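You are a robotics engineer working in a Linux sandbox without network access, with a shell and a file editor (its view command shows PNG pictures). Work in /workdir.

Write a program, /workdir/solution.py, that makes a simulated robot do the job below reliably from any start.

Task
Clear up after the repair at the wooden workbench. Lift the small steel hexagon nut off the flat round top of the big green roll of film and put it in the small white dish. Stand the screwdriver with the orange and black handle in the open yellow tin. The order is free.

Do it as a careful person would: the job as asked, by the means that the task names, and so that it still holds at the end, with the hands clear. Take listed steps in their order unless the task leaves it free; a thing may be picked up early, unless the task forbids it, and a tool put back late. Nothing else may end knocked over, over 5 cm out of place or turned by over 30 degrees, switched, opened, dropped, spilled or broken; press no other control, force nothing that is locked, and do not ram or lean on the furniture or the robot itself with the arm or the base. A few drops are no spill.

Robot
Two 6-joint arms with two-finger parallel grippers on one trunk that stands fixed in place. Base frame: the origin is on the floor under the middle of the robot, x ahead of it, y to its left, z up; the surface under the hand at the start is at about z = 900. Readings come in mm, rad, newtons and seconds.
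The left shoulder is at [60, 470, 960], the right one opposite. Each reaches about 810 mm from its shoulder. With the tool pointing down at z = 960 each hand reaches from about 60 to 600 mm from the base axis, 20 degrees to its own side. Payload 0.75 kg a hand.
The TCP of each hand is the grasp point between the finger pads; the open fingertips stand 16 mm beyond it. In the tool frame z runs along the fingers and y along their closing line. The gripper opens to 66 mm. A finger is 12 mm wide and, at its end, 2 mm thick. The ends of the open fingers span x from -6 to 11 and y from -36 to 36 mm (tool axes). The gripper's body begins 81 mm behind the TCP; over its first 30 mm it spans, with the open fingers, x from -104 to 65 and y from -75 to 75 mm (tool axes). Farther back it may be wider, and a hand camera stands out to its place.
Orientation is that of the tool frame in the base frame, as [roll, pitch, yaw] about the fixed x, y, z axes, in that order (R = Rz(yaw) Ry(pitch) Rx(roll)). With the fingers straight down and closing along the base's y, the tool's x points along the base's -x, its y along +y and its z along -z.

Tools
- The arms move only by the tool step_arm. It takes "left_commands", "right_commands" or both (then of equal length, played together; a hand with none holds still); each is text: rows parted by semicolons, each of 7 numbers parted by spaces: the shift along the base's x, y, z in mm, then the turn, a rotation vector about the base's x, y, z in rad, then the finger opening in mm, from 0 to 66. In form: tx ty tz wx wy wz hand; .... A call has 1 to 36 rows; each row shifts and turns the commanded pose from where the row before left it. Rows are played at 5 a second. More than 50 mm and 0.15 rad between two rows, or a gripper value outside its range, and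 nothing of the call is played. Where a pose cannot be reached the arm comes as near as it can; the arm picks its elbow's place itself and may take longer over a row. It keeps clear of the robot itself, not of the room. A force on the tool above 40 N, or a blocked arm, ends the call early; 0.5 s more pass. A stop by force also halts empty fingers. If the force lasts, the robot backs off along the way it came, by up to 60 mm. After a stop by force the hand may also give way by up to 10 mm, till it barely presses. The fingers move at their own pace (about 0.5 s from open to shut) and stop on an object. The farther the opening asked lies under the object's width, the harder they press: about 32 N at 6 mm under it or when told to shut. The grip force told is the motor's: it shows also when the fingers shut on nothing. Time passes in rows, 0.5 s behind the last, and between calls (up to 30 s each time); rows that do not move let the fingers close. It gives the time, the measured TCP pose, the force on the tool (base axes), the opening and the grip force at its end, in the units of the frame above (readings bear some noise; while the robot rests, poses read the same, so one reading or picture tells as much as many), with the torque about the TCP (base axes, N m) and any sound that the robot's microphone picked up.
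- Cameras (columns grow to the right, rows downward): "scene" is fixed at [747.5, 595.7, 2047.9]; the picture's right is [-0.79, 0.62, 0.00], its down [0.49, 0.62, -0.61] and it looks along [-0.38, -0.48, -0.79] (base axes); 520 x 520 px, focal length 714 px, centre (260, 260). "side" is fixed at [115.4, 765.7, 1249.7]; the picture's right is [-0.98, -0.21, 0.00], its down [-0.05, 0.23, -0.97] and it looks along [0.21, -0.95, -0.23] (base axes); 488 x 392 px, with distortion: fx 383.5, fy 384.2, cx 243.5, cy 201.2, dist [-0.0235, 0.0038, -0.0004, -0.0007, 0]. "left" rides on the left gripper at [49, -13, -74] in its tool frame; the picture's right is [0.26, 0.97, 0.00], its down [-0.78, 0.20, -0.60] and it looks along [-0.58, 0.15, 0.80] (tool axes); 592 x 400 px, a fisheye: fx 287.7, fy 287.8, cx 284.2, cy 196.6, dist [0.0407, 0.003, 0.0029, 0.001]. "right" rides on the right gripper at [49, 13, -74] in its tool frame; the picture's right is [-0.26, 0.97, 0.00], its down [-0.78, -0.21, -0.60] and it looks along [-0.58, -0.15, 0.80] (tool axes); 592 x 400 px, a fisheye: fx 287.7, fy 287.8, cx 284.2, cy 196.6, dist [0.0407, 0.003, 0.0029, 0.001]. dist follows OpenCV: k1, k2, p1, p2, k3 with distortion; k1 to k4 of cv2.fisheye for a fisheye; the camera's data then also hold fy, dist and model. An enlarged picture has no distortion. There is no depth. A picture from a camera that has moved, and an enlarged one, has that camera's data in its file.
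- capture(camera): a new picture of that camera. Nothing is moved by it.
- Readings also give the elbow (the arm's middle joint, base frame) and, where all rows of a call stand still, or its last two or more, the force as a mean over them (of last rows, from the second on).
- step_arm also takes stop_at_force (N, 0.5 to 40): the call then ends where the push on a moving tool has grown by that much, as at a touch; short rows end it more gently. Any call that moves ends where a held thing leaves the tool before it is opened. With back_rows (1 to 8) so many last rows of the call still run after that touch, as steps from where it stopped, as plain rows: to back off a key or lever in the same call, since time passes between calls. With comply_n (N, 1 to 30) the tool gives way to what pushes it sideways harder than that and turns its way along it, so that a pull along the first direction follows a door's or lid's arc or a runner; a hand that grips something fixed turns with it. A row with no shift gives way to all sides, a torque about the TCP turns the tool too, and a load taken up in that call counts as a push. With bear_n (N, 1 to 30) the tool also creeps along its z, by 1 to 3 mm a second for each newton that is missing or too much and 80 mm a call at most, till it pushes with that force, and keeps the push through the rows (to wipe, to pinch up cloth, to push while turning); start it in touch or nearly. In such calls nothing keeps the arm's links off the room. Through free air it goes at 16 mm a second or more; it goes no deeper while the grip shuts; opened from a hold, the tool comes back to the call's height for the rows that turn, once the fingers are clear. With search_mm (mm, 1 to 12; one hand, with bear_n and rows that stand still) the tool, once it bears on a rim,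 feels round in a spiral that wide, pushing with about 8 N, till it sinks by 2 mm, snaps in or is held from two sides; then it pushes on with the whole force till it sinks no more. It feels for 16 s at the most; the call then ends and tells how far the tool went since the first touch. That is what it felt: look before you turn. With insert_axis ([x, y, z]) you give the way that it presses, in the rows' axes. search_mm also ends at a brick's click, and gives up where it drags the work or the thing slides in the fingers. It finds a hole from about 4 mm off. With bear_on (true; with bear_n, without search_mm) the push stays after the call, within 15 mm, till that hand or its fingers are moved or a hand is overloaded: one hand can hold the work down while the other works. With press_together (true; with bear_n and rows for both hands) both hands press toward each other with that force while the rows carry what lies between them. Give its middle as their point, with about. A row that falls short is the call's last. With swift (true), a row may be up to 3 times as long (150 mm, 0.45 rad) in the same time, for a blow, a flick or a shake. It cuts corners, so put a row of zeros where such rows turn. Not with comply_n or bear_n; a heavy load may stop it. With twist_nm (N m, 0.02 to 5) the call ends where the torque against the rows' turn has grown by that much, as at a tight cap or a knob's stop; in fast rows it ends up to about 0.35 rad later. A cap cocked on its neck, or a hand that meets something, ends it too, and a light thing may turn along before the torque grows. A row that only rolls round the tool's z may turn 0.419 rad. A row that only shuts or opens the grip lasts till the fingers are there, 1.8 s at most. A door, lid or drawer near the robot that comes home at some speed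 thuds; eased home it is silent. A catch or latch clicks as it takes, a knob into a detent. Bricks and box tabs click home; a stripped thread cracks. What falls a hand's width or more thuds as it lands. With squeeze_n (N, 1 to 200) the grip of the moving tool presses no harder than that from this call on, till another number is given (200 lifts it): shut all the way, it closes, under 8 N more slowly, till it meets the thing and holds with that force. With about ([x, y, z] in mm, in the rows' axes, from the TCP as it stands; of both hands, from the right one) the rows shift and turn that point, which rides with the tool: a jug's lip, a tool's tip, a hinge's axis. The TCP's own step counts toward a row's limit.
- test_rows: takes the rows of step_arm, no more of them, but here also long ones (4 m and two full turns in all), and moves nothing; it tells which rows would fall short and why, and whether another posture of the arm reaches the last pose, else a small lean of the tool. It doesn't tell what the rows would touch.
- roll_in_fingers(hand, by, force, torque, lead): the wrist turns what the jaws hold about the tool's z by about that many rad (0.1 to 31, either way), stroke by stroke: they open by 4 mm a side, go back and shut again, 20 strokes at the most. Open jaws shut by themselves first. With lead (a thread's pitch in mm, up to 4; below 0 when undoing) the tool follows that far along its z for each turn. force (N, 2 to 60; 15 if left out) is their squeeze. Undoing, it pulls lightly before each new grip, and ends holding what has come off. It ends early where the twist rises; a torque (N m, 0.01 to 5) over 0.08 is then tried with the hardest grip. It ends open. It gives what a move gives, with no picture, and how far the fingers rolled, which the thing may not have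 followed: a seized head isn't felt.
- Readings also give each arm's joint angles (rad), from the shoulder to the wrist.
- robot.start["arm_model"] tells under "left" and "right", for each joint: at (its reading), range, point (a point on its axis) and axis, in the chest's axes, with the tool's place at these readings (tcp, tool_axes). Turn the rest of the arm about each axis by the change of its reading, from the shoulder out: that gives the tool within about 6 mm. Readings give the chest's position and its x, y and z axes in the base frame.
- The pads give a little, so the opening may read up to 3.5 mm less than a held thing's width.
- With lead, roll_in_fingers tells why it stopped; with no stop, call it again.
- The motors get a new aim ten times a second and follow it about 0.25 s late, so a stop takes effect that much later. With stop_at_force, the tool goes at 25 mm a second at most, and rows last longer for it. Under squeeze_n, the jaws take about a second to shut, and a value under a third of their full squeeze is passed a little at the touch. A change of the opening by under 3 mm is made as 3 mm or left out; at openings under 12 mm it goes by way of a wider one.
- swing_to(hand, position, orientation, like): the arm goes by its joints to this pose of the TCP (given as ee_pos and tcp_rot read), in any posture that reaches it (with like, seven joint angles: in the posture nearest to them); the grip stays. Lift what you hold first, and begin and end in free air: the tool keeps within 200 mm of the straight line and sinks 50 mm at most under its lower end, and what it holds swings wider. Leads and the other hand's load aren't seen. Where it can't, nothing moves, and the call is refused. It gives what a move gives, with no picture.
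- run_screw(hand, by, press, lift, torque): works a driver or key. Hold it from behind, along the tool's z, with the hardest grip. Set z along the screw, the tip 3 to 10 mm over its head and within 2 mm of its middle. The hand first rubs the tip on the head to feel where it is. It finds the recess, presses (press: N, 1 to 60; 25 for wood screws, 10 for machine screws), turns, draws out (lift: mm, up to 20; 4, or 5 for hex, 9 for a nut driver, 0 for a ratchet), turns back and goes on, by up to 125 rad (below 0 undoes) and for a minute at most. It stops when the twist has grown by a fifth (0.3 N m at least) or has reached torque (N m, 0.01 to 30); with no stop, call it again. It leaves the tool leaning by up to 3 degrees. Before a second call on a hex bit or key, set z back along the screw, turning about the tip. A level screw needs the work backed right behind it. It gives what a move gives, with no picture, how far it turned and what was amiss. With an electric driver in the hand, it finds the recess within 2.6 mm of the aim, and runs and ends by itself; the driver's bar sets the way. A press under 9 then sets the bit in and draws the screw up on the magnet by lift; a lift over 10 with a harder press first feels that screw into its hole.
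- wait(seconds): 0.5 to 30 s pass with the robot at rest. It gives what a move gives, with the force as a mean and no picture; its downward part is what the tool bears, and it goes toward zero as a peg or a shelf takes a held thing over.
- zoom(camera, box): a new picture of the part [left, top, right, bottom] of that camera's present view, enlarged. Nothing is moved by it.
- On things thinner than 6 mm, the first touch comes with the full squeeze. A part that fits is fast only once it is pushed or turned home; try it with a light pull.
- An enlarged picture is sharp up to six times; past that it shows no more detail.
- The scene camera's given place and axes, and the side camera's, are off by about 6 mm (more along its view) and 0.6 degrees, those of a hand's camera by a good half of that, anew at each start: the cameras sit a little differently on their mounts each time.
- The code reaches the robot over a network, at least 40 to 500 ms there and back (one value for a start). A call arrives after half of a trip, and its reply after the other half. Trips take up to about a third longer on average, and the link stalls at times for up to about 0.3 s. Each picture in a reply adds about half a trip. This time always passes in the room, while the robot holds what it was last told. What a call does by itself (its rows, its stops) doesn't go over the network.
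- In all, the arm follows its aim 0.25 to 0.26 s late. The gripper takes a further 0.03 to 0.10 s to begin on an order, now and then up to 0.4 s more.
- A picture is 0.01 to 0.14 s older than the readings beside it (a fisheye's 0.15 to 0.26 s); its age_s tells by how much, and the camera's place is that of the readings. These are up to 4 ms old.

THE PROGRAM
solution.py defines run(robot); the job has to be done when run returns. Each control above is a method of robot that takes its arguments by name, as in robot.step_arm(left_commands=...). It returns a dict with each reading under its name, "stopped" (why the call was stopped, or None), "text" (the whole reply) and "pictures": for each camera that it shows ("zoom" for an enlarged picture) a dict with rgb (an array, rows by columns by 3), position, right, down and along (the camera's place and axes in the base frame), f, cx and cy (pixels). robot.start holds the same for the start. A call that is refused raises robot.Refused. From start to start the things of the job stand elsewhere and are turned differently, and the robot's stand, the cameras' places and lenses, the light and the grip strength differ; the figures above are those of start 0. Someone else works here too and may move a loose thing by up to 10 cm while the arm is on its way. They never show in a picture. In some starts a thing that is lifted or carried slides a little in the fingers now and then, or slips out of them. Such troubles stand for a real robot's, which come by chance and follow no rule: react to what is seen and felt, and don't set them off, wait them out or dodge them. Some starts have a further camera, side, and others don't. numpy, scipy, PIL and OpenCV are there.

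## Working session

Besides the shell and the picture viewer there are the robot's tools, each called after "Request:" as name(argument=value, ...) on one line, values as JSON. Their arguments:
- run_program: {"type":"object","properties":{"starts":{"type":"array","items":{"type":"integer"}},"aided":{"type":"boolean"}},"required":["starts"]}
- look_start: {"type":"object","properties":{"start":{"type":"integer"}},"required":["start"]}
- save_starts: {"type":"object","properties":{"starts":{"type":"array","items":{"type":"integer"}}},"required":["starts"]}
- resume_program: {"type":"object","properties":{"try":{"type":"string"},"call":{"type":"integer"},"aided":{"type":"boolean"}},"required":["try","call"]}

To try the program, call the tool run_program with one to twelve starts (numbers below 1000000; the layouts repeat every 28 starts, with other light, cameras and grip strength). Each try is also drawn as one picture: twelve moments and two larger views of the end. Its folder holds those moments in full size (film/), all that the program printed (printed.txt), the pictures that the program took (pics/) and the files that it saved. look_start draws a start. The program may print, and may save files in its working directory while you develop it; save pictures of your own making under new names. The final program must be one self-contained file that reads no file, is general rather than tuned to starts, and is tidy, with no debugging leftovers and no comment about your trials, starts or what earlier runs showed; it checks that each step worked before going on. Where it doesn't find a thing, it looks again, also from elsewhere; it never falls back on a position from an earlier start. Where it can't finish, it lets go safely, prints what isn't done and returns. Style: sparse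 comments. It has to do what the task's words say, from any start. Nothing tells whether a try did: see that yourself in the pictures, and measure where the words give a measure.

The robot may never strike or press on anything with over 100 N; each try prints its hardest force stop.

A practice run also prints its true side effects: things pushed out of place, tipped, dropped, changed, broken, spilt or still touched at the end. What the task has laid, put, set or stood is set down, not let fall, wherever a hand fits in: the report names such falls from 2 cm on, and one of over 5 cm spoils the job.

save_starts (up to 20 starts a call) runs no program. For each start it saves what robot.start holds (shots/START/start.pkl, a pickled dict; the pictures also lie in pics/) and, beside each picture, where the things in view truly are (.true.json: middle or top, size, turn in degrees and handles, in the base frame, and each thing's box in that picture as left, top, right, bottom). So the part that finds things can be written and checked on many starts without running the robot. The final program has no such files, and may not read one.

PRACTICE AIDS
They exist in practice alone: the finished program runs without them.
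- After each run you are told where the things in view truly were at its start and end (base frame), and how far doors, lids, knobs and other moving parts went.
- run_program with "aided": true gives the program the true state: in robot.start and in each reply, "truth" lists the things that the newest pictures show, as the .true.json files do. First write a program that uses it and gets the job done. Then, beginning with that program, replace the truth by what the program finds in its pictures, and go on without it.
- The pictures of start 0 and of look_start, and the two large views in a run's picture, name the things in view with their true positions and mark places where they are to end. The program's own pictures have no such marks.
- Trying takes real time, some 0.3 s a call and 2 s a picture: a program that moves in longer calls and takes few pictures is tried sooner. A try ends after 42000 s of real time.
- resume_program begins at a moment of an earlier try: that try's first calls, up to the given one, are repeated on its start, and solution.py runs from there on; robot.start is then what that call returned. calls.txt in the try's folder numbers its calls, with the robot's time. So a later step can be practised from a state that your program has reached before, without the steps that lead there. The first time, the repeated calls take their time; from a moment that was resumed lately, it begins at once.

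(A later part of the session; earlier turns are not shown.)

```bash
cd /workdir && cat src/a_base.py src/b_vision.py
```

```text
"""Puts the nut from the film roll in the dish and stands the screwdriver in the tin.

Lengths are in mm, angles in rad. The scene camera gives a rough map; each grasp and each
setting-down is steered by the hand's own camera, by fitting the things' known shapes to edges.
"""
from collections import namedtuple
from contextlib import suppress

import cv2
import numpy as np
from scipy.spatial.transform import Rotation

BENCH = 900.0
X, Y, Z = np.eye(3)
ORIGIN = np.zeros(3)


class Trouble(Exception):
    """A step didn't work and has to be begun anew."""


# ---------------------------------------------------------------- geometry

class Pose(namedtuple("Pose", "pos rot")):
    """One pose, or an array of them."""

    def __matmul__(self, other):
        return Pose(self.pos + (self.rot @ other.pos[..., None])[..., 0], self.rot @ other.rot)

    def inverse(self):
        back = np.swapaxes(self.rot, -1, -2)
        return Pose(-(back @ self.pos[..., None])[..., 0], back)

    def place(self, points):
        pos = self.pos if points.ndim == 1 else self.pos[..., None, :]
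        return pos + points @ np.swapaxes(self.rot, -1, -2)

    def local(self, points):
        return (points - self.pos) @ self.rot

    def shifted(self, by):
        return Pose(self.pos + by, self.rot)

    def nudged(self, by):
        return Pose(self.pos + by[:3], turn(by[3:]) @ self.rot)

    def minus(self, other):
        return np.concatenate([self.pos - other.pos, turn_vector(self.rot @ np.swapaxes(other.rot, -1, -2))], -1)

    def pick(self, index):
        return Pose(self.pos[index], self.rot[index])


def norm(v):
    return np.sqrt(np.sum(v * v, -1))


def unit(v):
    return v / (norm(v)[..., None] + 1e-12)


def turn(vector):
    if vector.ndim == 1:
        return cv2.Rodrigues(vector)[0]
    return Rotation.from_rotvec(vector.reshape(-1, 3)).as_matrix().reshape(*vector.shape, 3)


def about(axis, angle):
    return turn(np.multiply.outer(angle, axis))


def turn_vector(rot):
    return Rotation.from_matrix(rot).as_rotvec()


def lever(point):
    """Takes a small shift and turn at the origin to the shift and turn that it makes at point."""
    return np.block([[np.eye(3), np.cross(np.eye(3), point).T], [np.zeros((3, 3)), np.eye(3)]])


def scatter(spread):
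    return np.diag(np.square(spread, dtype=float))


def ramp(v, zero, one):
    return np.clip((v - zero) / (one - zero), 0, 1)


def heading(angle):
    return np.stack([np.cos(angle), np.sin(angle), np.zeros_like(angle)], -1)


def bearing(v):
    return np.arctan2(v[..., 1], v[..., 0])


def round_angles(count):
    return np.arange(count) * 2 * np.pi / count


def circle(radius, z, count):
    return radius * heading(round_angles(count)) + z * Z


def combinations(*values):
    return np.stack(np.meshgrid(*values, indexing="ij"), -1).reshape(-1, len(values)).astype(float)


# ---------------------------------------------------------------- pictures

WOOD_TINT = np.array([0.245, 0.35])


def camera_pose(picture):
    axes = np.array([picture["right"], picture["down"], picture["along"]], float).T
    return Pose(np.array(picture["position"], float), Rotation.from_matrix(axes).as_matrix())


def colour_maps(rgb):
    """A map from 0 to 1 for each kind of colour; the bench's wood sets the white balance."""
    log = np.log(rgb + 4)
    tint = np.dstack([log[..., 0] - log[..., 1], log[..., 1] - log[..., 2], log[..., 1]])
    flat = tint[::3, ::3].reshape(-1, 3)
    woody = flat[(np.abs(flat[:, :2] - WOOD_TINT) < [0.14, 0.2]).all(1) & (flat[:, 2] > 3.8)]
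    wood = np.median(woody, 0) if len(woody) > 0.02 * len(flat) else np.array([*WOOD_TINT, 4.8])
    red, yellow, light = np.moveaxis(tint - wood + [*WOOD_TINT, 0], -1, 0).astype(np.float32)
    warm = red + yellow
    grey = ramp(warm, 0.4, 0.25) * ramp(red, -0.3, -0.2) * ramp(yellow, -0.2, -0.1)
    maps = {
        "wood": ramp(warm, 0.28, 0.42) * ramp(red, 0.05, 0.13) * ramp(red, 0.42, 0.35) * ramp(yellow, 0.75, 0.6),
        "orange": ramp(red, 0.27, 0.38) * ramp(yellow, 0.22, 0.35) * ramp(yellow, 1.0, 0.8),
        "yellow": ramp(yellow - 1.5 * red, 0.15, 0.35) * ramp(yellow, 0.25, 0.4) * ramp(red, -0.1, 0),
        "film": ramp(yellow, 0.45, 0.75) * ramp(red, -0.05, -0.2),
        "pale": grey * ramp(red, 0, -0.05) * ramp(yellow, 0, 0.05) * ramp(light, -0.6, -0.3),
        "white": grey * ramp(light, -0.4, -0.1),
        "black": grey * ramp(light, 0.1, -0.15),
        "steel": ramp(warm, 0.45, 0.25),
        "hollow": np.maximum(ramp(red, 0.15, 0.05) * ramp(light, 0.25, 0), ramp(light, -0.2, -0.5)),
        "dark": ramp(light, 0.1, -0.6),
    }
    maps["tin"] = np.maximum(maps["yellow"], 0.6 * maps["white"])
    maps["cap"] = np.maximum(maps["orange"], 0.6 * ramp(red, 0.05, 0.15) * (1 - maps["yellow"]))
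    maps["core"] = np.maximum(ramp(warm, 0.25, 0.45), ramp(light, -0.6, -0.9))
    return maps


def sample(image, pixels):
    flat = np.clip(pixels.reshape(-1, 2) - 0.5, -9, 9999).astype(np.float32)
    padded = np.resize(flat, (len(flat) // 512 + 1, 512, 2)) if len(flat) else np.zeros((1, 1, 2), np.float32)
    values = cv2.remap(image, padded, None, cv2.INTER_LINEAR, borderValue=0)
    return values.reshape(-1, *image.shape[2:])[:len(flat)].reshape(*pixels.shape[:-1], *image.shape[2:])


class View:
    """A picture, its camera's pose and the covariance of that pose's error."""

    def __init__(self, picture, pose):
        self.picture, self.pose, self.doubt = picture, pose, np.zeros((6, 6))
        self.rgb = cv2.GaussianBlur(picture["rgb"].astype(np.float32), (0, 0), 0.7)
        self.maps = colour_maps(self.rgb)
        self.free = np.ones(self.rgb.shape[:2], np.float32)
        if picture.get("model") == "fisheye":
            rows, columns = np.indices(self.free.shape)
            self.free[np.hypot(columns - picture["cx"], rows - picture["cy"]) > 1.12 * picture["f"]] = 0

    def project(self, points):
        p = self.picture
        x, y, z = np.moveaxis(self.pose.local(points), -1, 0)
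        if p.get("model") == "fisheye":
            off = np.hypot(x, y) + 1e-9
            angle = np.minimum(np.arctan2(off, z), 1.6)
            gain = angle * np.polyval([*p["dist"][::-1], 1], angle ** 2) / off
        else:
            gain = 1 / np.maximum(z, 1e-3)
            if "dist" in p:
                gain = gain * np.polyval([*p["dist"][1::-1], 1], np.minimum((x * x + y * y) * gain ** 2, 2))
        return np.stack([p["cx"] + p["f"] * gain * x, p["cy"] + p.get("fy", p["f"]) * gain * y], -1)

    def shows(self, colour, points):
        pixels = self.project(points)
        return sample(self.free, pixels) * (sample(self.maps[colour], pixels) if colour else 1)

    def hide(self, points):
        hull = cv2.convexHull(np.clip(self.project(points), -5000, 5000).astype(np.int32))
        cv2.fillConvexPoly(self.free, hull, 0)
        cv2.polylines(self.free, [hull], True, 0, 5)


# ---------------------------------------------------------------- shapes
# A shape has patches (colour, points, least share) for the search, and for the fit an outline:
# pieces of (colour, points, tangents, directions into that colour) as seen from an eye.

def straight_edge(colour, a, b, inside, count):
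    points = np.linspace(a, b, count + 2)[1:-1]
    return colour, points, np.tile(unit(b - a), (count, 1)), unit(inside - points)


def ring_edge(colour, radius, z, eye, outward=0, upward=0, facing=0, count=48):
    out = circle(1, 0, count)
    points = out * radius + z * Z
    keep = facing * np.sum(out * (eye - points), 1) >= 0
    return colour, points[keep], np.cross(Z, out)[keep], (outward * out + upward * Z)[keep]


def limb_edge(colour, profile, heights, eye):
    radius = np.interp(heights, *profile)
    slope = np.interp(heights + 0.5, *profile) - np.interp(heights - 0.5, *profile)
    cos = (radius + slope * (eye[2] - heights)) / max(norm(eye[:2]), 1e-6)
    keep = np.abs(cos) < 1
    angle = np.arccos(cos[keep])
    out = heading(bearing(eye) + np.r_[angle, -angle])
    radius, slope, heights = (np.tile(v[keep], 2)[:, None] for v in (radius, slope, heights))
    points, normals = out * radius + heights * Z, unit(out - slope * Z)
    return colour, points, unit(np.cross(normals, points - eye)), -normals


def hull_edge(cloud, eye, count):
    """Points evenly along the outline of a convex body, their tangents and the directions into it."""
    ahead = unit(cloud.mean(0) - eye)
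    across = np.linalg.svd(ahead[None])[2][1:]
    flat = (cloud - eye) @ across.T / ((cloud - eye) @ ahead)[:, None]
    hull = cv2.convexHull(flat.astype(np.float32), returnPoints=False)[:, 0]
    hull = np.r_[hull, hull[0]]
    run = np.r_[0, np.cumsum(norm(np.diff(flat[hull], axis=0)))]
    points = np.stack([np.interp(np.arange(count) / count * run[-1], run, axis) for axis in cloud[hull].T], 1)
    return points, unit(np.roll(points, -1, 0) - np.roll(points, 1, 0)), unit(cloud.mean(0) - points)


class Upright:
    """A round thing that stands on its origin."""
    rests = np.eye(3)[None]
    level = BENCH
    spread = [12, 12, 0, 0, 0, 0]
    hollow, rough = True, 0.5

    def hidden(self, points, eye):
        rise = np.clip((self.height - 0.5 - points[..., 2]) / (eye[..., 2] - points[..., 2]), 0, 1)
        way = (eye - points)[..., :2]
        along = np.clip(-np.sum(points[..., :2] * way, -1) / (np.sum(way * way, -1) + 1e-9), 0, rise)
        return (norm(points[..., :2] + along[..., None] * way) < self.radius - 3) & (rise > 0)

    def gap(self, points):
        out, up = norm(points[..., :2]) - self.radius, points[..., 2] - self.height
        if self.hollow:
            out = np.abs(out + 1.5) - 1.5
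        return np.hypot(np.maximum(out, 0), np.maximum(up, 0)) + np.minimum(np.maximum(out, up), 0)


class Roll(Upright):
    name = "film roll"
    size, radius, height, core = 130.0, 100.0, 130.0, 42.5
    hollow = False
    patches = [("core", circle(28, 130, 8), 0.7),
               ("pale", np.vstack([circle(58, 130, 16), circle(85, 130, 20)]), 0.7),
               ("film", np.vstack([circle(100, z, 24) for z in (45, 90)]), 0.0)]

    def outline(self, eye):
        return [ring_edge("pale", self.radius - 0.5, self.height, eye, outward=-1, count=72),
                ring_edge("pale", self.core, self.height, eye, outward=1),
                ring_edge("film", self.radius, 0, eye, upward=1, facing=1),
                limb_edge("film", ([0, 130], [100, 100]), np.linspace(15, 115, 8), eye)]


class Dish(Upright):
    name = "dish"
    size, radius, height, floor = 40.0, 39.3, 30.0, 4.0
    patches = [("white", np.vstack([circle(12, 30, 4), circle(30, 30, 12)]), 0.7),
               ("wood", circle(54, 0, 24), 0.35)]

    def outline(self, eye):
        return [ring_edge("white", self.radius, self.height, eye, outward=-1, facing=-1),
                ring_edge("white", 36.5, 1, eye, outward=-1, facing=1),
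                limb_edge("white", ([0, 30], [37.5, 39.3]), np.linspace(8, 26, 3), eye)]


class Tin(Upright):
    name = "tin"
    size, radius, height, floor, mouth = 40.0, 41.0, 105.0, 3.0, 39.5
    patches = [("hollow", np.vstack([circle(12, 105, 4), circle(29, 105, 12)]), 0.55),
               ("wood", circle(58, 0, 24), 0.3),
               ("tin", np.vstack([circle(41, z, 24) for z in (25, 50, 72)]), 0.0)]

    def outline(self, eye):
        return [ring_edge("dark", self.mouth, self.height, eye, outward=-1),
                ring_edge("tin", self.radius, 88, eye, upward=-1, facing=1, count=32),
                ring_edge("tin", self.radius, 4, eye, upward=1, facing=1, count=32),
                limb_edge("tin", ([0, 105], [41, 41]), np.linspace(12, 80, 8), eye)]


class Driver:
    """The screwdriver; its z runs from its middle to its tip, and its x points down where it lies."""
    name = "screwdriver"
    size, half, height, rough = 25.0, 102.0, 16.0, 0.9
    rests = about(Z, round_angles(48)) @ about(Y, np.pi / 2)
    level = BENCH + 15.5
    spread = [12, 12, 0.7, 0.015, 0.015, 0.2]
    profile = ([-102, -100, -96, -92, -50, -35, -24, -16, -7, -1, 1, 98, 102],
               [0, 9, 14.5, 16.3, 16.2, 14.6, 12.6, 12.3, 13.3, 11.5, 3, 3, 0])
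    handle = np.vstack([circle(radius, z, 36) for z, radius in zip(*profile) if z < -20])
    patches = [("black", combinations([0], [-6, 6], [-72, -60, -48, -36]), 0.4),
               ("cap", combinations([0], [-5, 5], [-16, -8]), 0.2),
               ("cap", combinations([0], [-8, 0, 8], [-97, -92]), 0.2),
               ("wood", combinations([12], [-32, 32], [-80, -55, -30, 30, 60]), 0.0),
               ("steel", np.linspace(20 * Z, 95 * Z, 8), 0.0)]

    def fallen(self, pose):
        return Pose(np.r_[pose.pos[:2], self.level], about(Z, bearing(pose.rot[:, 2])) @ self.rests[0])

    def hidden(self, points, eye):
        return np.False_

    def gap(self, points):
        z = points[..., 2]
        return np.hypot(norm(points[..., :2]), np.maximum(np.abs(z) - 95, 0)) - np.where(z < 5, 17, 4)

    def outline(self, eye):
        handle = hull_edge(self.handle, eye, 64)
        z = handle[0][:, 2]
        pieces = [("orange", *(part[z < -86] for part in handle)),
                  ("black", *(part[(z > -82) & (z < -27)] for part in handle)),
                  limb_edge("orange", self.profile, np.arange(-20., 0, 3), eye),
                  limb_edge("steel", self.profile, np.arange(8., 85, 8), eye),
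                  limb_edge("black", self.profile, np.r_[90., 95, 100], eye),
                  ring_edge("orange", 16.2, -84, eye, upward=-1, facing=1, count=16),
                  ring_edge("orange", 12.6, -24, eye, upward=1, facing=1, count=16)]
        seen = []
        for colour, points, tangents, inward in pieces:
            ray = points[:, None] + unit(eye - points)[:, None] * np.arange(4, 150, 4)[:, None]
            keep = (norm(ray[..., :2]) > np.interp(ray[..., 2], *self.profile) - 0.5).all(1)
            seen.append((colour, points[keep], tangents[keep], inward[keep]))
        return seen


class Nut:
    """It lies on its origin, with a corner toward its x."""
    name = "nut"
    size, radius, height, bore, rough = 20.0, 9.24, 8.0, 4.25, 0.2
    spread = [2, 2, 0.3, 0, 0, 0.1]

    def fallen(self, pose):
        return Pose(np.r_[pose.pos[:2], BENCH], np.eye(3))

    def face(self, eye, count=4):
        top = circle(self.radius, self.height, 6)
        return [ring_edge(None, self.bore, self.height, eye, outward=1, count=3 * count),
                *(straight_edge(None, top[k - 1], top[k], ORIGIN, count) for k in range(6))]

    def outline(self, eye):
        foot = circle(self.radius, 0, 6)
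        near = [k for k in range(6) if unit(foot[k - 1] + foot[k]) @ unit(eye - foot[k]) > 0.2]
        return self.face(eye) + [straight_edge(None, foot[k - 1], foot[k], ORIGIN, 3) for k in near]


class Fingers:
    """The two fingers, in the tool frame."""
    spread, rough = [4, 4, 4, 0.004, 0.004, 0.004], 0.15
    corners = np.array([[-21.5, 5, -40], [-1.4, -0.6, 16], [8.1, -0.6, 16], [8.1, 2.05, 16], [17.3, 21.1, -29]])

    def __init__(self, opening):
        self.opening = opening

    def outline(self, eye):
        pieces = []
        for sign in (-1, 1):
            a, b, c, d, e = (self.corners + self.opening / 2 * Y) * [1, sign, 1]
            inside = (a + d + e) / 3
            pieces += [straight_edge("black", a, b, inside, 16), straight_edge("black", b, c, inside, 6),
                       straight_edge("black", d, e, inside, 14)]
        return pieces

    def sections(self):
        """The four corners of each finger at some distances from its end."""
        back = np.array([0, 8, 16, 26, 36, 45, 56, 76, 97])
        xs = np.interp(back, [0, 56], [-1.4, -22]), np.interp(back, [0, 45, 52, 97], [8.1, 17.3, 26, 21])
        ys = np.interp(back, [0, 56], [-0.6, 5]), np.interp(back, [0, 56], [2.05, 26.5])
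        finger = np.stack([np.stack([x, y + self.opening / 2, 16 - back], -1) for x in xs for y in ys], 1)
        return np.stack([finger, finger * [1, -1, 1]])


ROLL, DISH, TIN, DRIVER, NUT = Roll(), Dish(), Tin(), Driver(), Nut()


# ---------------------------------------------------------------- finding

# weight and pull: curvature and slope of the picture's likelihood at pose.
# seen: the share of the outline in view; support: the share of that which lies on edges.
Fit = namedtuple("Fit", "start pose weight pull support seen")


def edge_gaps(view, pieces, pixels, normals, width):
    """How far the picture's edges lie from these outline pixels, which were found and which are in view."""
    offsets = np.arange(-int(2 * width) - 4, int(2 * width) + 5) / 2
    lines = pixels[:, None] + offsets[:, None] * normals[:, None]
    rgb, free = sample(view.rgb, lines), sample(view.free, lines) > 0.99
    edge = norm(rgb[:, 5:-3] - rgb[:, 3:-5]) * (free[:, :-8] & free[:, 8:])
    ends = np.cumsum([0] + [len(piece[1]) for piece in pieces])
    for piece, a, b in zip(pieces, ends, ends[1:]):
        if piece[0]:
            inside = sample(view.maps[piece[0]], lines[a:b])
            edge[a:b] *= ramp(inside[:, :-8] - inside[:, 8:], 0.1, 0.4)
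    offsets = offsets[4:-4]
    pick = np.argmax(edge * np.exp(-0.5 * (offsets / width) ** 2), 1)
    around = edge * (np.abs(offsets - offsets[pick][:, None]) <= 1)
    shown = free[:, free.shape[1] // 2]
    return around @ offsets / (around.sum(1) + 1e-9), shown & (edge.max(1) > 3), shown


def fit(view, shape, start, spread=None, reach=10.0):
    """Draws the shape's outline onto the picture's edges; its pose may stray from start by about spread."""
    doubt = scatter(shape.spread if spread is None else spread) + lever(start.pos) @ view.doubt @ lever(start.pos).T
    stiffness = np.linalg.inv(doubt + 1e-10 * np.eye(6))
    scale = view.picture["f"] / norm(start.pos - view.pose.pos)
    noise = np.hypot(0.5, shape.rough * scale)
    state = np.zeros(6)
    for width in np.geomspace(max(reach * scale, 3 * noise), 2 * noise, 7):
        at = start.nudged(state)
        pieces = shape.outline(at.local(view.pose.pos))
        points, tangents, inward = (np.vstack([piece[k] for piece in pieces]) for k in (1, 2, 3))
        pixels = view.project(at.place(points))
        normals = unit(view.project(at.place(points + 0.1 * tangents)) - pixels)[:, ::-1] * [1, -1]
        normals *= np.sign(np.sum(normals * (pixels - view.project(at.place(points + 0.1 * inward))), 1))[:, None]
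        gap, good, shown = edge_gaps(view, pieces, pixels, normals, width)
        if good.sum() < 8:
            return Fit(start, start, None, None, 0.0, shown.sum() / max(len(shown), 1))
        nudged = np.array([view.project(at.nudged(step).place(points)) for step in 1e-4 * np.eye(6)])
        slopes = np.sum((nudged - pixels) * normals, 2).T / 1e-4
        change = np.zeros(6)
        for tolerance in np.array([1, 0.6, 0.4, 0.4]) * width:
            trust = good / (1 + ((gap - slopes @ change) / tolerance) ** 2) ** 2 * min(1, 40 / good.sum()) / noise ** 2
            weight = slopes.T @ (slopes * trust[:, None])
            change = np.linalg.solve(weight + stiffness, slopes.T @ (trust * gap) - stiffness @ state)
        state += change
    support = np.sum(good & (np.abs(gap - slopes @ change) < 1.5 * noise)) / shown.sum()
    return Fit(start, start.nudged(state), weight, stiffness @ state, support, shown.mean())


def colour_match(view, shape, poses, patches):
    """How well the patches' colours show with the shape at each of these poses."""
    score = np.ones(len(poses.pos))
    for colour, points, least in patches:
        live = np.flatnonzero(score)
        at = poses.pick(live)
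        pixels = view.project(at.place(points))
        shown = sample(view.free, pixels) * ~shape.hidden(points[None], at.inverse().place(view.pose.pos)[:, None])
        share = (np.sum(sample(view.maps[colour], pixels) * shown, 1) + 0.25) / (shown.sum(1) + 0.5)
        score[live] *= (share + 0.3) / 1.3 * (share >= least)
    return score


def search(view, shape, poses, spread=None):
    """The best fit that can be reached from one of these poses, or None."""
    score = colour_match(view, shape, poses, shape.patches)
    best, merit = None, 0
    for _ in range(4):
        if not score.any():
            break
        pose = poses.pick(np.argmax(score))
        score[(norm(poses.pos - pose.pos) < 20) & (norm(poses.rot[..., 2] - pose.rot[:, 2]) < 0.25)] = 0
        found = fit(view, shape, pose, spread)
        match = colour_match(view, shape, found.pose.pick(None), shape.patches)[0]
        if found.support * match > merit:
            best, merit = found, found.support * match
    return best


def resting_poses(view, shape, near, reach):
    """Poses on the bench at which the shape's first patch would fall on its colour."""
    line = np.arange(-reach, reach + 1, 5.0 if reach < 200 else 7.0)
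    spots = combinations(near[0] + line, near[1] + line, [shape.level])
    colour, points, _ = shape.patches[0]
    middles = shape.rests @ points.mean(0)
    spots = spots[(spots[:, 0] > 180) & (view.shows(colour, spots + middles[0, 2] * Z) > 0.5)]
    places = (spots[:, None] - middles * [1, 1, 0]).reshape(-1, 3)
    return Pose(places, np.tile(shape.rests, (len(spots), 1, 1)))


def match_nut(view, near, reach, ground):
    """Looks for the nut's hexagon and bore within reach of near, with the ground's colour round it."""
    step = 0.5
    line = np.arange(-reach - 16, reach + 16 + step / 2, step)
    spots = combinations(near[0] + line, near[1] + line, [near[2]]).reshape(len(line), len(line), 3)
    pixels = view.project(spots + NUT.height * Z)
    flat = np.log(sample(view.rgb, pixels) + 20)
    dx, dy = np.gradient(cv2.GaussianBlur(flat, (0, 0), 0.8), step, axis=(0, 1))
    power = np.sum(dx * dx + dy * dy, 2) + 0.04 ** 2
    free = cv2.erode(sample(view.free, pixels), np.ones((5, 5)))
    fields = [(f.sum(2) / power * free).astype(np.float32) for f in (dx * dx - dy * dy, 2 * dx * dy)]
    points, tangents = (np.vstack([piece[k] for piece in NUT.face(Z, 12)]) for k in (1, 2))
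    ring = (np.abs(np.hypot(*np.indices((65, 65)) - 32) - 28) < 4).astype(np.float32)
    shown, right = (cv2.filter2D(view.shows(colour, spots), -1, ring) for colour in (None, ground))
    allowed = (right > 0.5 * shown) & (norm(spots - near) < reach)
    best, merit = None, 0
    for rot in about(Z, round_angles(8) / 6):
        cells = tuple(np.round((points @ rot.T)[:, :2] / step + 20).astype(int).T)
        score = 0
        for field, wave in zip(fields, (np.cos, np.sin)):
            stencil = np.zeros((41, 41), np.float32)
            np.add.at(stencil, cells, -wave(2 * bearing(tangents @ rot.T)) / len(points))
            score = score + cv2.filter2D(field, -1, stencil, borderType=cv2.BORDER_CONSTANT) * allowed
        if score.max() > merit:
            best, merit = Pose(spots.reshape(-1, 3)[np.argmax(score)], rot), score.max()
    return best, merit
```

```bash
cd /workdir && cat src/c_arm.py src/d_map.py
```

```text
# ---------------------------------------------------------------- arms

UPPER_ARM, FOREARM, HAND, CRANK = 305.94, 300.0, 199.7, np.arctan2(60, 300)
LOWEST = np.array([-1.7, -1.3, 0.42, -3.02, 0.2, -3.02])
HIGHEST = np.array([1.7, 1.2, 3.0, 3.02, 2.18, 3.02])
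PARKED = np.array([0, -0.34, 1.58, 0, 1.9, 0])
SAG = np.array([0, 0.007, 0.008, 0, 0.002, 0])
PLAY = np.array([0, 0.028, 0, 0, 0, 0])
WIDE = 66.0
BODY = np.vstack([combinations([-40, 0, 35], np.linspace(-75, 75, 7), [-81, -125]),
                  combinations([-104, -70], [-30, 0, 30], [-95, -150]),
                  combinations([50, 65], [-25, 0, 25], [-66])])
LINK_RADIUS = 40.0

Load = namedtuple("Load", "shape pose width")


class Arm:
    """One arm. Poses given to it are true ones: offsets is how far its joints stand from their readings."""

    def __init__(self, robot, side):
        self.robot, self.side = robot, side
        self.shoulder = np.array([60, 470 if side == "left" else -470, 960.0])
        self.read(robot.start)
        self.aim, self.rising, self.in_step = self.joints, 0.0, False
        self.opening, self.load, self.refuge = WIDE, None, None
        self.offsets, self.looked_from = np.zeros(6), self.joints
        self.mount, self.mount_support = self.tool.inverse() @ camera_pose(robot.start["pictures"][side]), 0.5

    def read(self, reply):
        self.reply = reply
        rot = Rotation.from_euler("xyz", reply[self.side + "_tcp_rot"]).as_matrix()
        self.joints = self.solve(Pose(np.array(reply[self.side + "_ee_pos"], float), rot))
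        self.width = reply[self.side + "_gripper_width"]

    @property
    def tool(self):
        return self.pose_at(self.joints)

    @property
    def camera(self):
        return self.tool @ self.mount

    def pose_at(self, q):
        return self.chain(q + self.offsets)[2]

    def joints_for(self, pose):
        return self.solve(pose) - self.offsets

    def chain(self, q):
        waist = about(Z, q[..., 0])
        elbow = self.shoulder + UPPER_ARM * (waist @ about(Y, q[..., 1] + CRANK))[..., 2]
        fore = waist @ about(Y, q[..., 1] + q[..., 2])
        wrist = elbow + FOREARM * fore[..., 2]
        rot = fore @ about(Z, q[..., 3]) @ about(Y, q[..., 4]) @ about(Z, q[..., 5])
        return elbow, wrist, Pose(wrist + HAND * rot[..., 2], rot)

    def solve(self, pose):
        wrist = pose.pos - HAND * pose.rot[..., 2] - self.shoulder
        bend = np.arccos(np.clip((norm(wrist) ** 2 - UPPER_ARM ** 2 - FOREARM ** 2) / (2 * UPPER_ARM * FOREARM), -1, 1))
        lean = np.arctan2(norm(wrist[..., :2]), wrist[..., 2]) \
            - np.arctan2(FOREARM * np.sin(bend), UPPER_ARM + FOREARM * np.cos(bend))
        m = about(Y, -lean - bend) @ about(Z, -bearing(wrist)) @ pose.rot
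        return np.stack([bearing(wrist), lean - CRANK, bend + CRANK, np.arctan2(m[..., 1, 2], m[..., 0, 2]),
                         np.arccos(np.clip(m[..., 2, 2], -1, 1)), np.arctan2(m[..., 2, 1], -m[..., 2, 0])], -1)

    def parts(self, q, opening):
        """Points of the arm in these postures, their radii and the clearance that each should have."""
        elbow, wrist, tool = self.chain(q + self.offsets)
        hand = np.vstack([Fingers(opening).sections().reshape(-1, 3), BODY])
        links = [a + share * (b - a) for a, b in ((elbow, self.shoulder), (wrist, elbow)) for share in (0, 0.2, 0.4, 0.6)]
        points = np.concatenate([tool.place(hand), np.stack(links, 1)], 1)
        wanted = np.minimum(1 + 0.28 * (16 - hand[:, 2]), 25)
        return points, np.r_[np.zeros(len(hand)), np.full(8, LINK_RADIUS)], np.r_[wanted, np.full(8, 25)]

    def send(self, rows):
        for first in range(0, len(rows), 36):
            text = ";".join(" ".join(f"{v:.5f}" for v in (*row, self.opening)) for row in rows[first:first + 36])
            reply = self.robot.step_arm(**{self.side + "_commands": text})
            self.read(reply)
            if reply["stopped"]:
                self.aim, self.rising, self.in_step = self.joints, 0.0, False
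                raise Trouble(f"the {self.side} arm was stopped: {reply['stopped']}")

    def get_in_step(self):
        """Makes the pose at which the arm stands its commanded one, since rows count from that."""
        position, orientation, like = (list(self.reply[self.side + name]) for name in ("_ee_pos", "_tcp_rot", "_joint angles"))
        self.in_step = True
        with suppress(self.robot.Refused):
            self.read(self.robot.swing_to(hand=self.side, position=position, orientation=orientation, like=like))
            self.aim, self.rising = self.joints, 0.0

    def rows(self, aims):
        return self.chain(aims[1:])[2].minus(self.chain(aims[:-1])[2])

    def steer(self, aims, pace):
        rows = self.rows(aims)
        effort = np.max([norm(rows[:, :3]) / pace, norm(rows[:, 3:]) / 0.1, np.abs(np.diff(aims, axis=0)).max(1) / 0.08], 0)
        done = np.r_[0, np.cumsum(effort + 1e-9)]
        marks = np.linspace(0, done[-1], int(done[-1]) + 2)
        self.aim = aims[-1]
        self.send([*self.rows(np.stack([np.interp(marks, done, joint) for joint in aims.T], 1)), np.zeros(6)])

    def follow(self, path, pace):
        """Leads the joints along path. Friction holds the shoulder back wherever it turns round."""
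        rising = [self.rising]
        for change in np.diff(path[:, 1]):
            rising.append(np.clip(rising[-1] - change / 0.02, 0, 1))
        lags = SAG + np.outer(rising, PLAY)
        fading = ramp(np.r_[0, np.cumsum(norm(np.diff(path, axis=0)))], 1.0, 0.3)
        self.rising = rising[-1]
        self.steer(path - lags - np.outer(fading, path[0] - self.aim - lags[0]), pace)

    def move(self, goal, within=np.inf, pace=12.0):
        """Goes straight to goal, then takes up what the soft joints have left."""
        start, share = self.tool, np.linspace(0, 1, 40)[:, None]
        line = Pose(start.pos + share * (goal.pos - start.pos), turn(share * turn_vector(goal.rot @ start.rot.T)) @ start.rot)
        path = self.joints_for(line)
        inside = (path >= np.minimum(LOWEST, path[0]) - 1e-3) & (path <= np.maximum(HIGHEST, path[0]) + 1e-3)
        if not inside.all() or np.abs(np.diff(path, axis=0)).max() > 0.3:
            raise Trouble(f"the {self.side} arm can't go straight there")
        self.follow(path, pace)
        for _ in range(4):
            if norm(self.tool.pos - goal.pos) < within:
                break
            self.steer(np.stack([self.aim, self.aim + path[-1] - self.joints]), pace)

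    def grip(self, opening):
        self.opening = opening
        self.send(np.zeros((2, 6)))

    def look(self):
        """A view from the hand's camera; the empty fingers show where exactly that camera sits."""
        view = View(self.robot.capture(camera=self.side)["pictures"][self.side], self.mount)
        fingers = Fingers(self.width)
        if self.width > 50 and not self.load and self.mount_support < 0.95:
            found = fit(view, fingers, Pose(ORIGIN, np.eye(3)), reach=9)
            if found.support > self.mount_support:
                view.pose = self.mount = found.pose.inverse() @ self.mount
                self.mount_support = found.support
        for finger in fingers.sections():
            for k in range(len(finger) - 1):
                view.hide(finger[k:k + 2].reshape(-1, 3))
        return view

    def hide_in(self, view):
        elbow, wrist, tool = self.chain(self.joints + self.offsets)
        ball = LINK_RADIUS * np.vstack([np.eye(3), -np.eye(3)])
        view.hide(tool.place(np.vstack([Fingers(self.width).sections().reshape(-1, 3), BODY])))
        for a, b in ((self.shoulder, elbow), (elbow, wrist), (wrist, tool.place(-120 * Z))):
            view.hide(np.vstack([a + ball, b + ball]))

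    def slopes(self, q):
        return self.pose_at(q + 1e-5 * np.eye(6)).minus(self.pose_at(q)).T / 1e-5

    def error_slopes(self):
        return lever(-self.tool.pos) @ self.slopes(self.joints)

    def first_doubt(self):
        """The offsets turn the hand by some degrees but shift it little."""
        shifts = self.slopes(np.array([0, 0.3, 1.0, 0, 1.8, 0]))[:3] / 7
        return np.linalg.inv(np.eye(6) / 0.08 ** 2 + shifts.T @ shifts)

    def new_doubt(self):
        moved, self.looked_from = min(norm(self.joints - self.looked_from), 1), self.joints
        return scatter([1, 1, 1, 1.5, 1.5, 1.5]) * (0.001 + 0.003 * moved) ** 2

    def correct(self, change):
        self.offsets = self.offsets + change


class SceneCamera:
    load = None

    def __init__(self, robot):
        self.robot, self.camera = robot, camera_pose(robot.start["pictures"]["scene"])

    def look(self):
        return View(self.robot.capture(camera="scene")["pictures"]["scene"], self.camera)

    def error_slopes(self):
        return lever(-self.camera.pos)

    def first_doubt(self):
        return scatter([8, 8, 15, 0.012, 0.012, 0.012])

    def new_doubt(self):
        return scatter([0.5, 0.5, 0.5, 0, 0, 0])

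    def correct(self, change):
        self.camera = self.camera.nudged(change)
# ---------------------------------------------------------------- the map

THINGS = ROLL, TIN, DISH, DRIVER
SURE = 0.6


class Map:
    """Where things stand: a Kalman filter over their poses and the errors of the three cameras' poses."""

    def __init__(self, robot):
        self.robot = robot
        self.arms, self.scene = (Arm(robot, "left"), Arm(robot, "right")), SceneCamera(robot)
        self.eyes = (*self.arms, self.scene)
        self.slots = {key: slice(6 * k, 6 * k + 6) for k, key in enumerate((*self.eyes, *THINGS, NUT))}
        self.doubt = np.zeros((6 * len(self.slots), 6 * len(self.slots)))
        self.at, self.placed, self.views = {}, {}, {}
        for eye in self.eyes:
            self.loosen(eye, eye.first_doubt())

    def loosen(self, key, doubt):
        self.doubt[self.slots[key], self.slots[key]] += doubt

    def put(self, shape, pose):
        self.at[shape] = pose
        self.placed.pop(shape, None)
        self.doubt[self.slots[shape]] = self.doubt[:, self.slots[shape]] = 0
        self.loosen(shape, scatter([50, 50, *shape.spread[2:]]))

    def refresh(self, eye):
        view, slopes = self.views[eye], eye.error_slopes()
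        view.pose, view.doubt = eye.camera, slopes @ self.doubt[self.slots[eye], self.slots[eye]] @ slopes.T

    def observe(self, eye, shape, found, may_have_moved=True):
        slopes = np.zeros((6, len(self.doubt)))
        slopes[:, self.slots[shape]] = np.eye(6)
        slopes[:, self.slots[eye]] = -lever(found.pose.pos) @ eye.error_slopes()
        sight = found.pose.pos - eye.camera.pos
        floor = scatter([0.002 * norm(sight)] * 3 + [1.5 / shape.size] * 3)
        floor[:3, :3] += np.outer(sight, sight) * (0.4 / shape.size) ** 2

        def softness():
            return np.linalg.inv(np.eye(6) + found.weight @ (slopes @ self.doubt @ slopes.T + floor))

        if shape in self.at:
            self.loosen(shape, scatter([0.7, 0.7, 0, 0, 0, 0.02]))
            miss = found.pose.minus(self.at[shape])
        if shape not in self.at or miss @ softness() @ found.weight @ miss > 20:
            if not may_have_moved:
                return
            self.put(shape, found.start)
        gain = self.doubt @ slopes.T @ softness()
        relative, total = eye.camera.inverse() @ found.pose, np.zeros(len(self.doubt))
        for _ in range(3):
            miss = (eye.camera @ relative).minus(self.at[shape]) + slopes @ total
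            change = gain @ (found.weight @ miss + found.pull) - total
            total += change
            for other in self.eyes:
                other.correct(change[self.slots[other]])
            self.at = {thing: pose.nudged(change[self.slots[thing]]) for thing, pose in self.at.items()}
        self.doubt -= gain @ found.weight @ slopes @ self.doubt
        self.doubt = (self.doubt + self.doubt.T) / 2
        self.refresh(eye)

    def held(self, shape):
        return any(arm.load and arm.load.shape is shape for arm in self.arms)

    def locate(self, view, shape, wanted):
        """Fits the thing where it was; if it should show there and doesn't, looks round about."""
        known = self.at.get(shape)
        found = known and fit(view, shape, known)
        if not found or found.support < 0.75 and (wanted or found.seen > 0.5):
            near, reach = (known.pos, 160) if known and not wanted else ((500, 0), 480)
            other = search(view, shape, resting_poses(view, shape, near, reach))
            if other and (not found or other.support > found.support + 0.05):
                found = other
        return found if found and found.support > SURE and found.seen > 0.15 else None

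    def hold_in_view(self, arm, view):
        """Measures how the screwdriver lies in the fingers and leaves it out of the view."""
        spread = [5, 2, 5, 0.1, 0.2, 0.1]
        found = fit(view, DRIVER, arm.load.pose, spread, reach=8)
        if found.support < 0.6:
            x, z, swing = combinations(np.arange(-45, 46, 5), np.arange(-20, 21, 5), np.radians(np.arange(-50, 51, 5))).T
            slid = Pose(np.outer(x, X) + np.outer(z, Z), about(Y, swing)) @ arm.load.pose
            found = max(found, search(view, DRIVER, slid, spread) or found, key=lambda f: f.support)
        if found.support < 0.4:
            raise Trouble("the screwdriver doesn't show in the fingers")
        arm.load = arm.load._replace(pose=found.pose)
        for a, b, radius in ((-104, -30, 17), (-30, 2, 15), (0, 102, 4)):
            view.hide(found.pose.place(np.vstack([circle(radius, z, 12) for z in (a, b)])))

    def sight(self, eye, target=None):
        """Takes a picture, brings the map up to date and tells whether the target was seen."""
        self.views[eye] = view = eye.look()
        if eye.load and eye.load.shape is DRIVER:
            self.hold_in_view(eye, view)
        self.loosen(eye, eye.new_doubt())
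        self.refresh(eye)
        for arm in self.arms if eye is self.scene else ():
            arm.hide_in(view)
        found = None
        for shape in sorted(THINGS, key=lambda thing: thing is target):
            if not self.held(shape) and (shape is target or shape not in self.placed):
                found = self.locate(view, shape, shape is target)
                if found:
                    self.observe(eye, shape, found, shape is target or found.seen > 0.5 and found.support > 0.7)
        return target in THINGS and bool(found) and not self.held(target)

    def sight_nut(self, arm, near, reach, ground):
        view = self.views[arm]
        pose, merit = match_nut(view, near, reach, ground)
        if merit < 0.4:
            return False
        if NUT in self.at and norm(self.at[NUT].pos - pose.pos) > 15:
            del self.at[NUT]
        if NUT in self.at:
            sixths = np.round(self.at[NUT].minus(pose)[5] / (np.pi / 3))
            pose = Pose(pose.pos, about(Z, sixths * np.pi / 3) @ pose.rot)
        found = fit(view, NUT, pose, reach=1.5)
        if found.support > 0.5:
            self.observe(arm, NUT, found)
        return found.support > 0.5

    def gap(self, points):
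        gaps = [shape.gap(pose.local(points)) for shape, pose in {**self.at, **self.placed}.items() if shape is not NUT]
        return np.min([points[..., 2] - BENCH, *gaps], 0)
```

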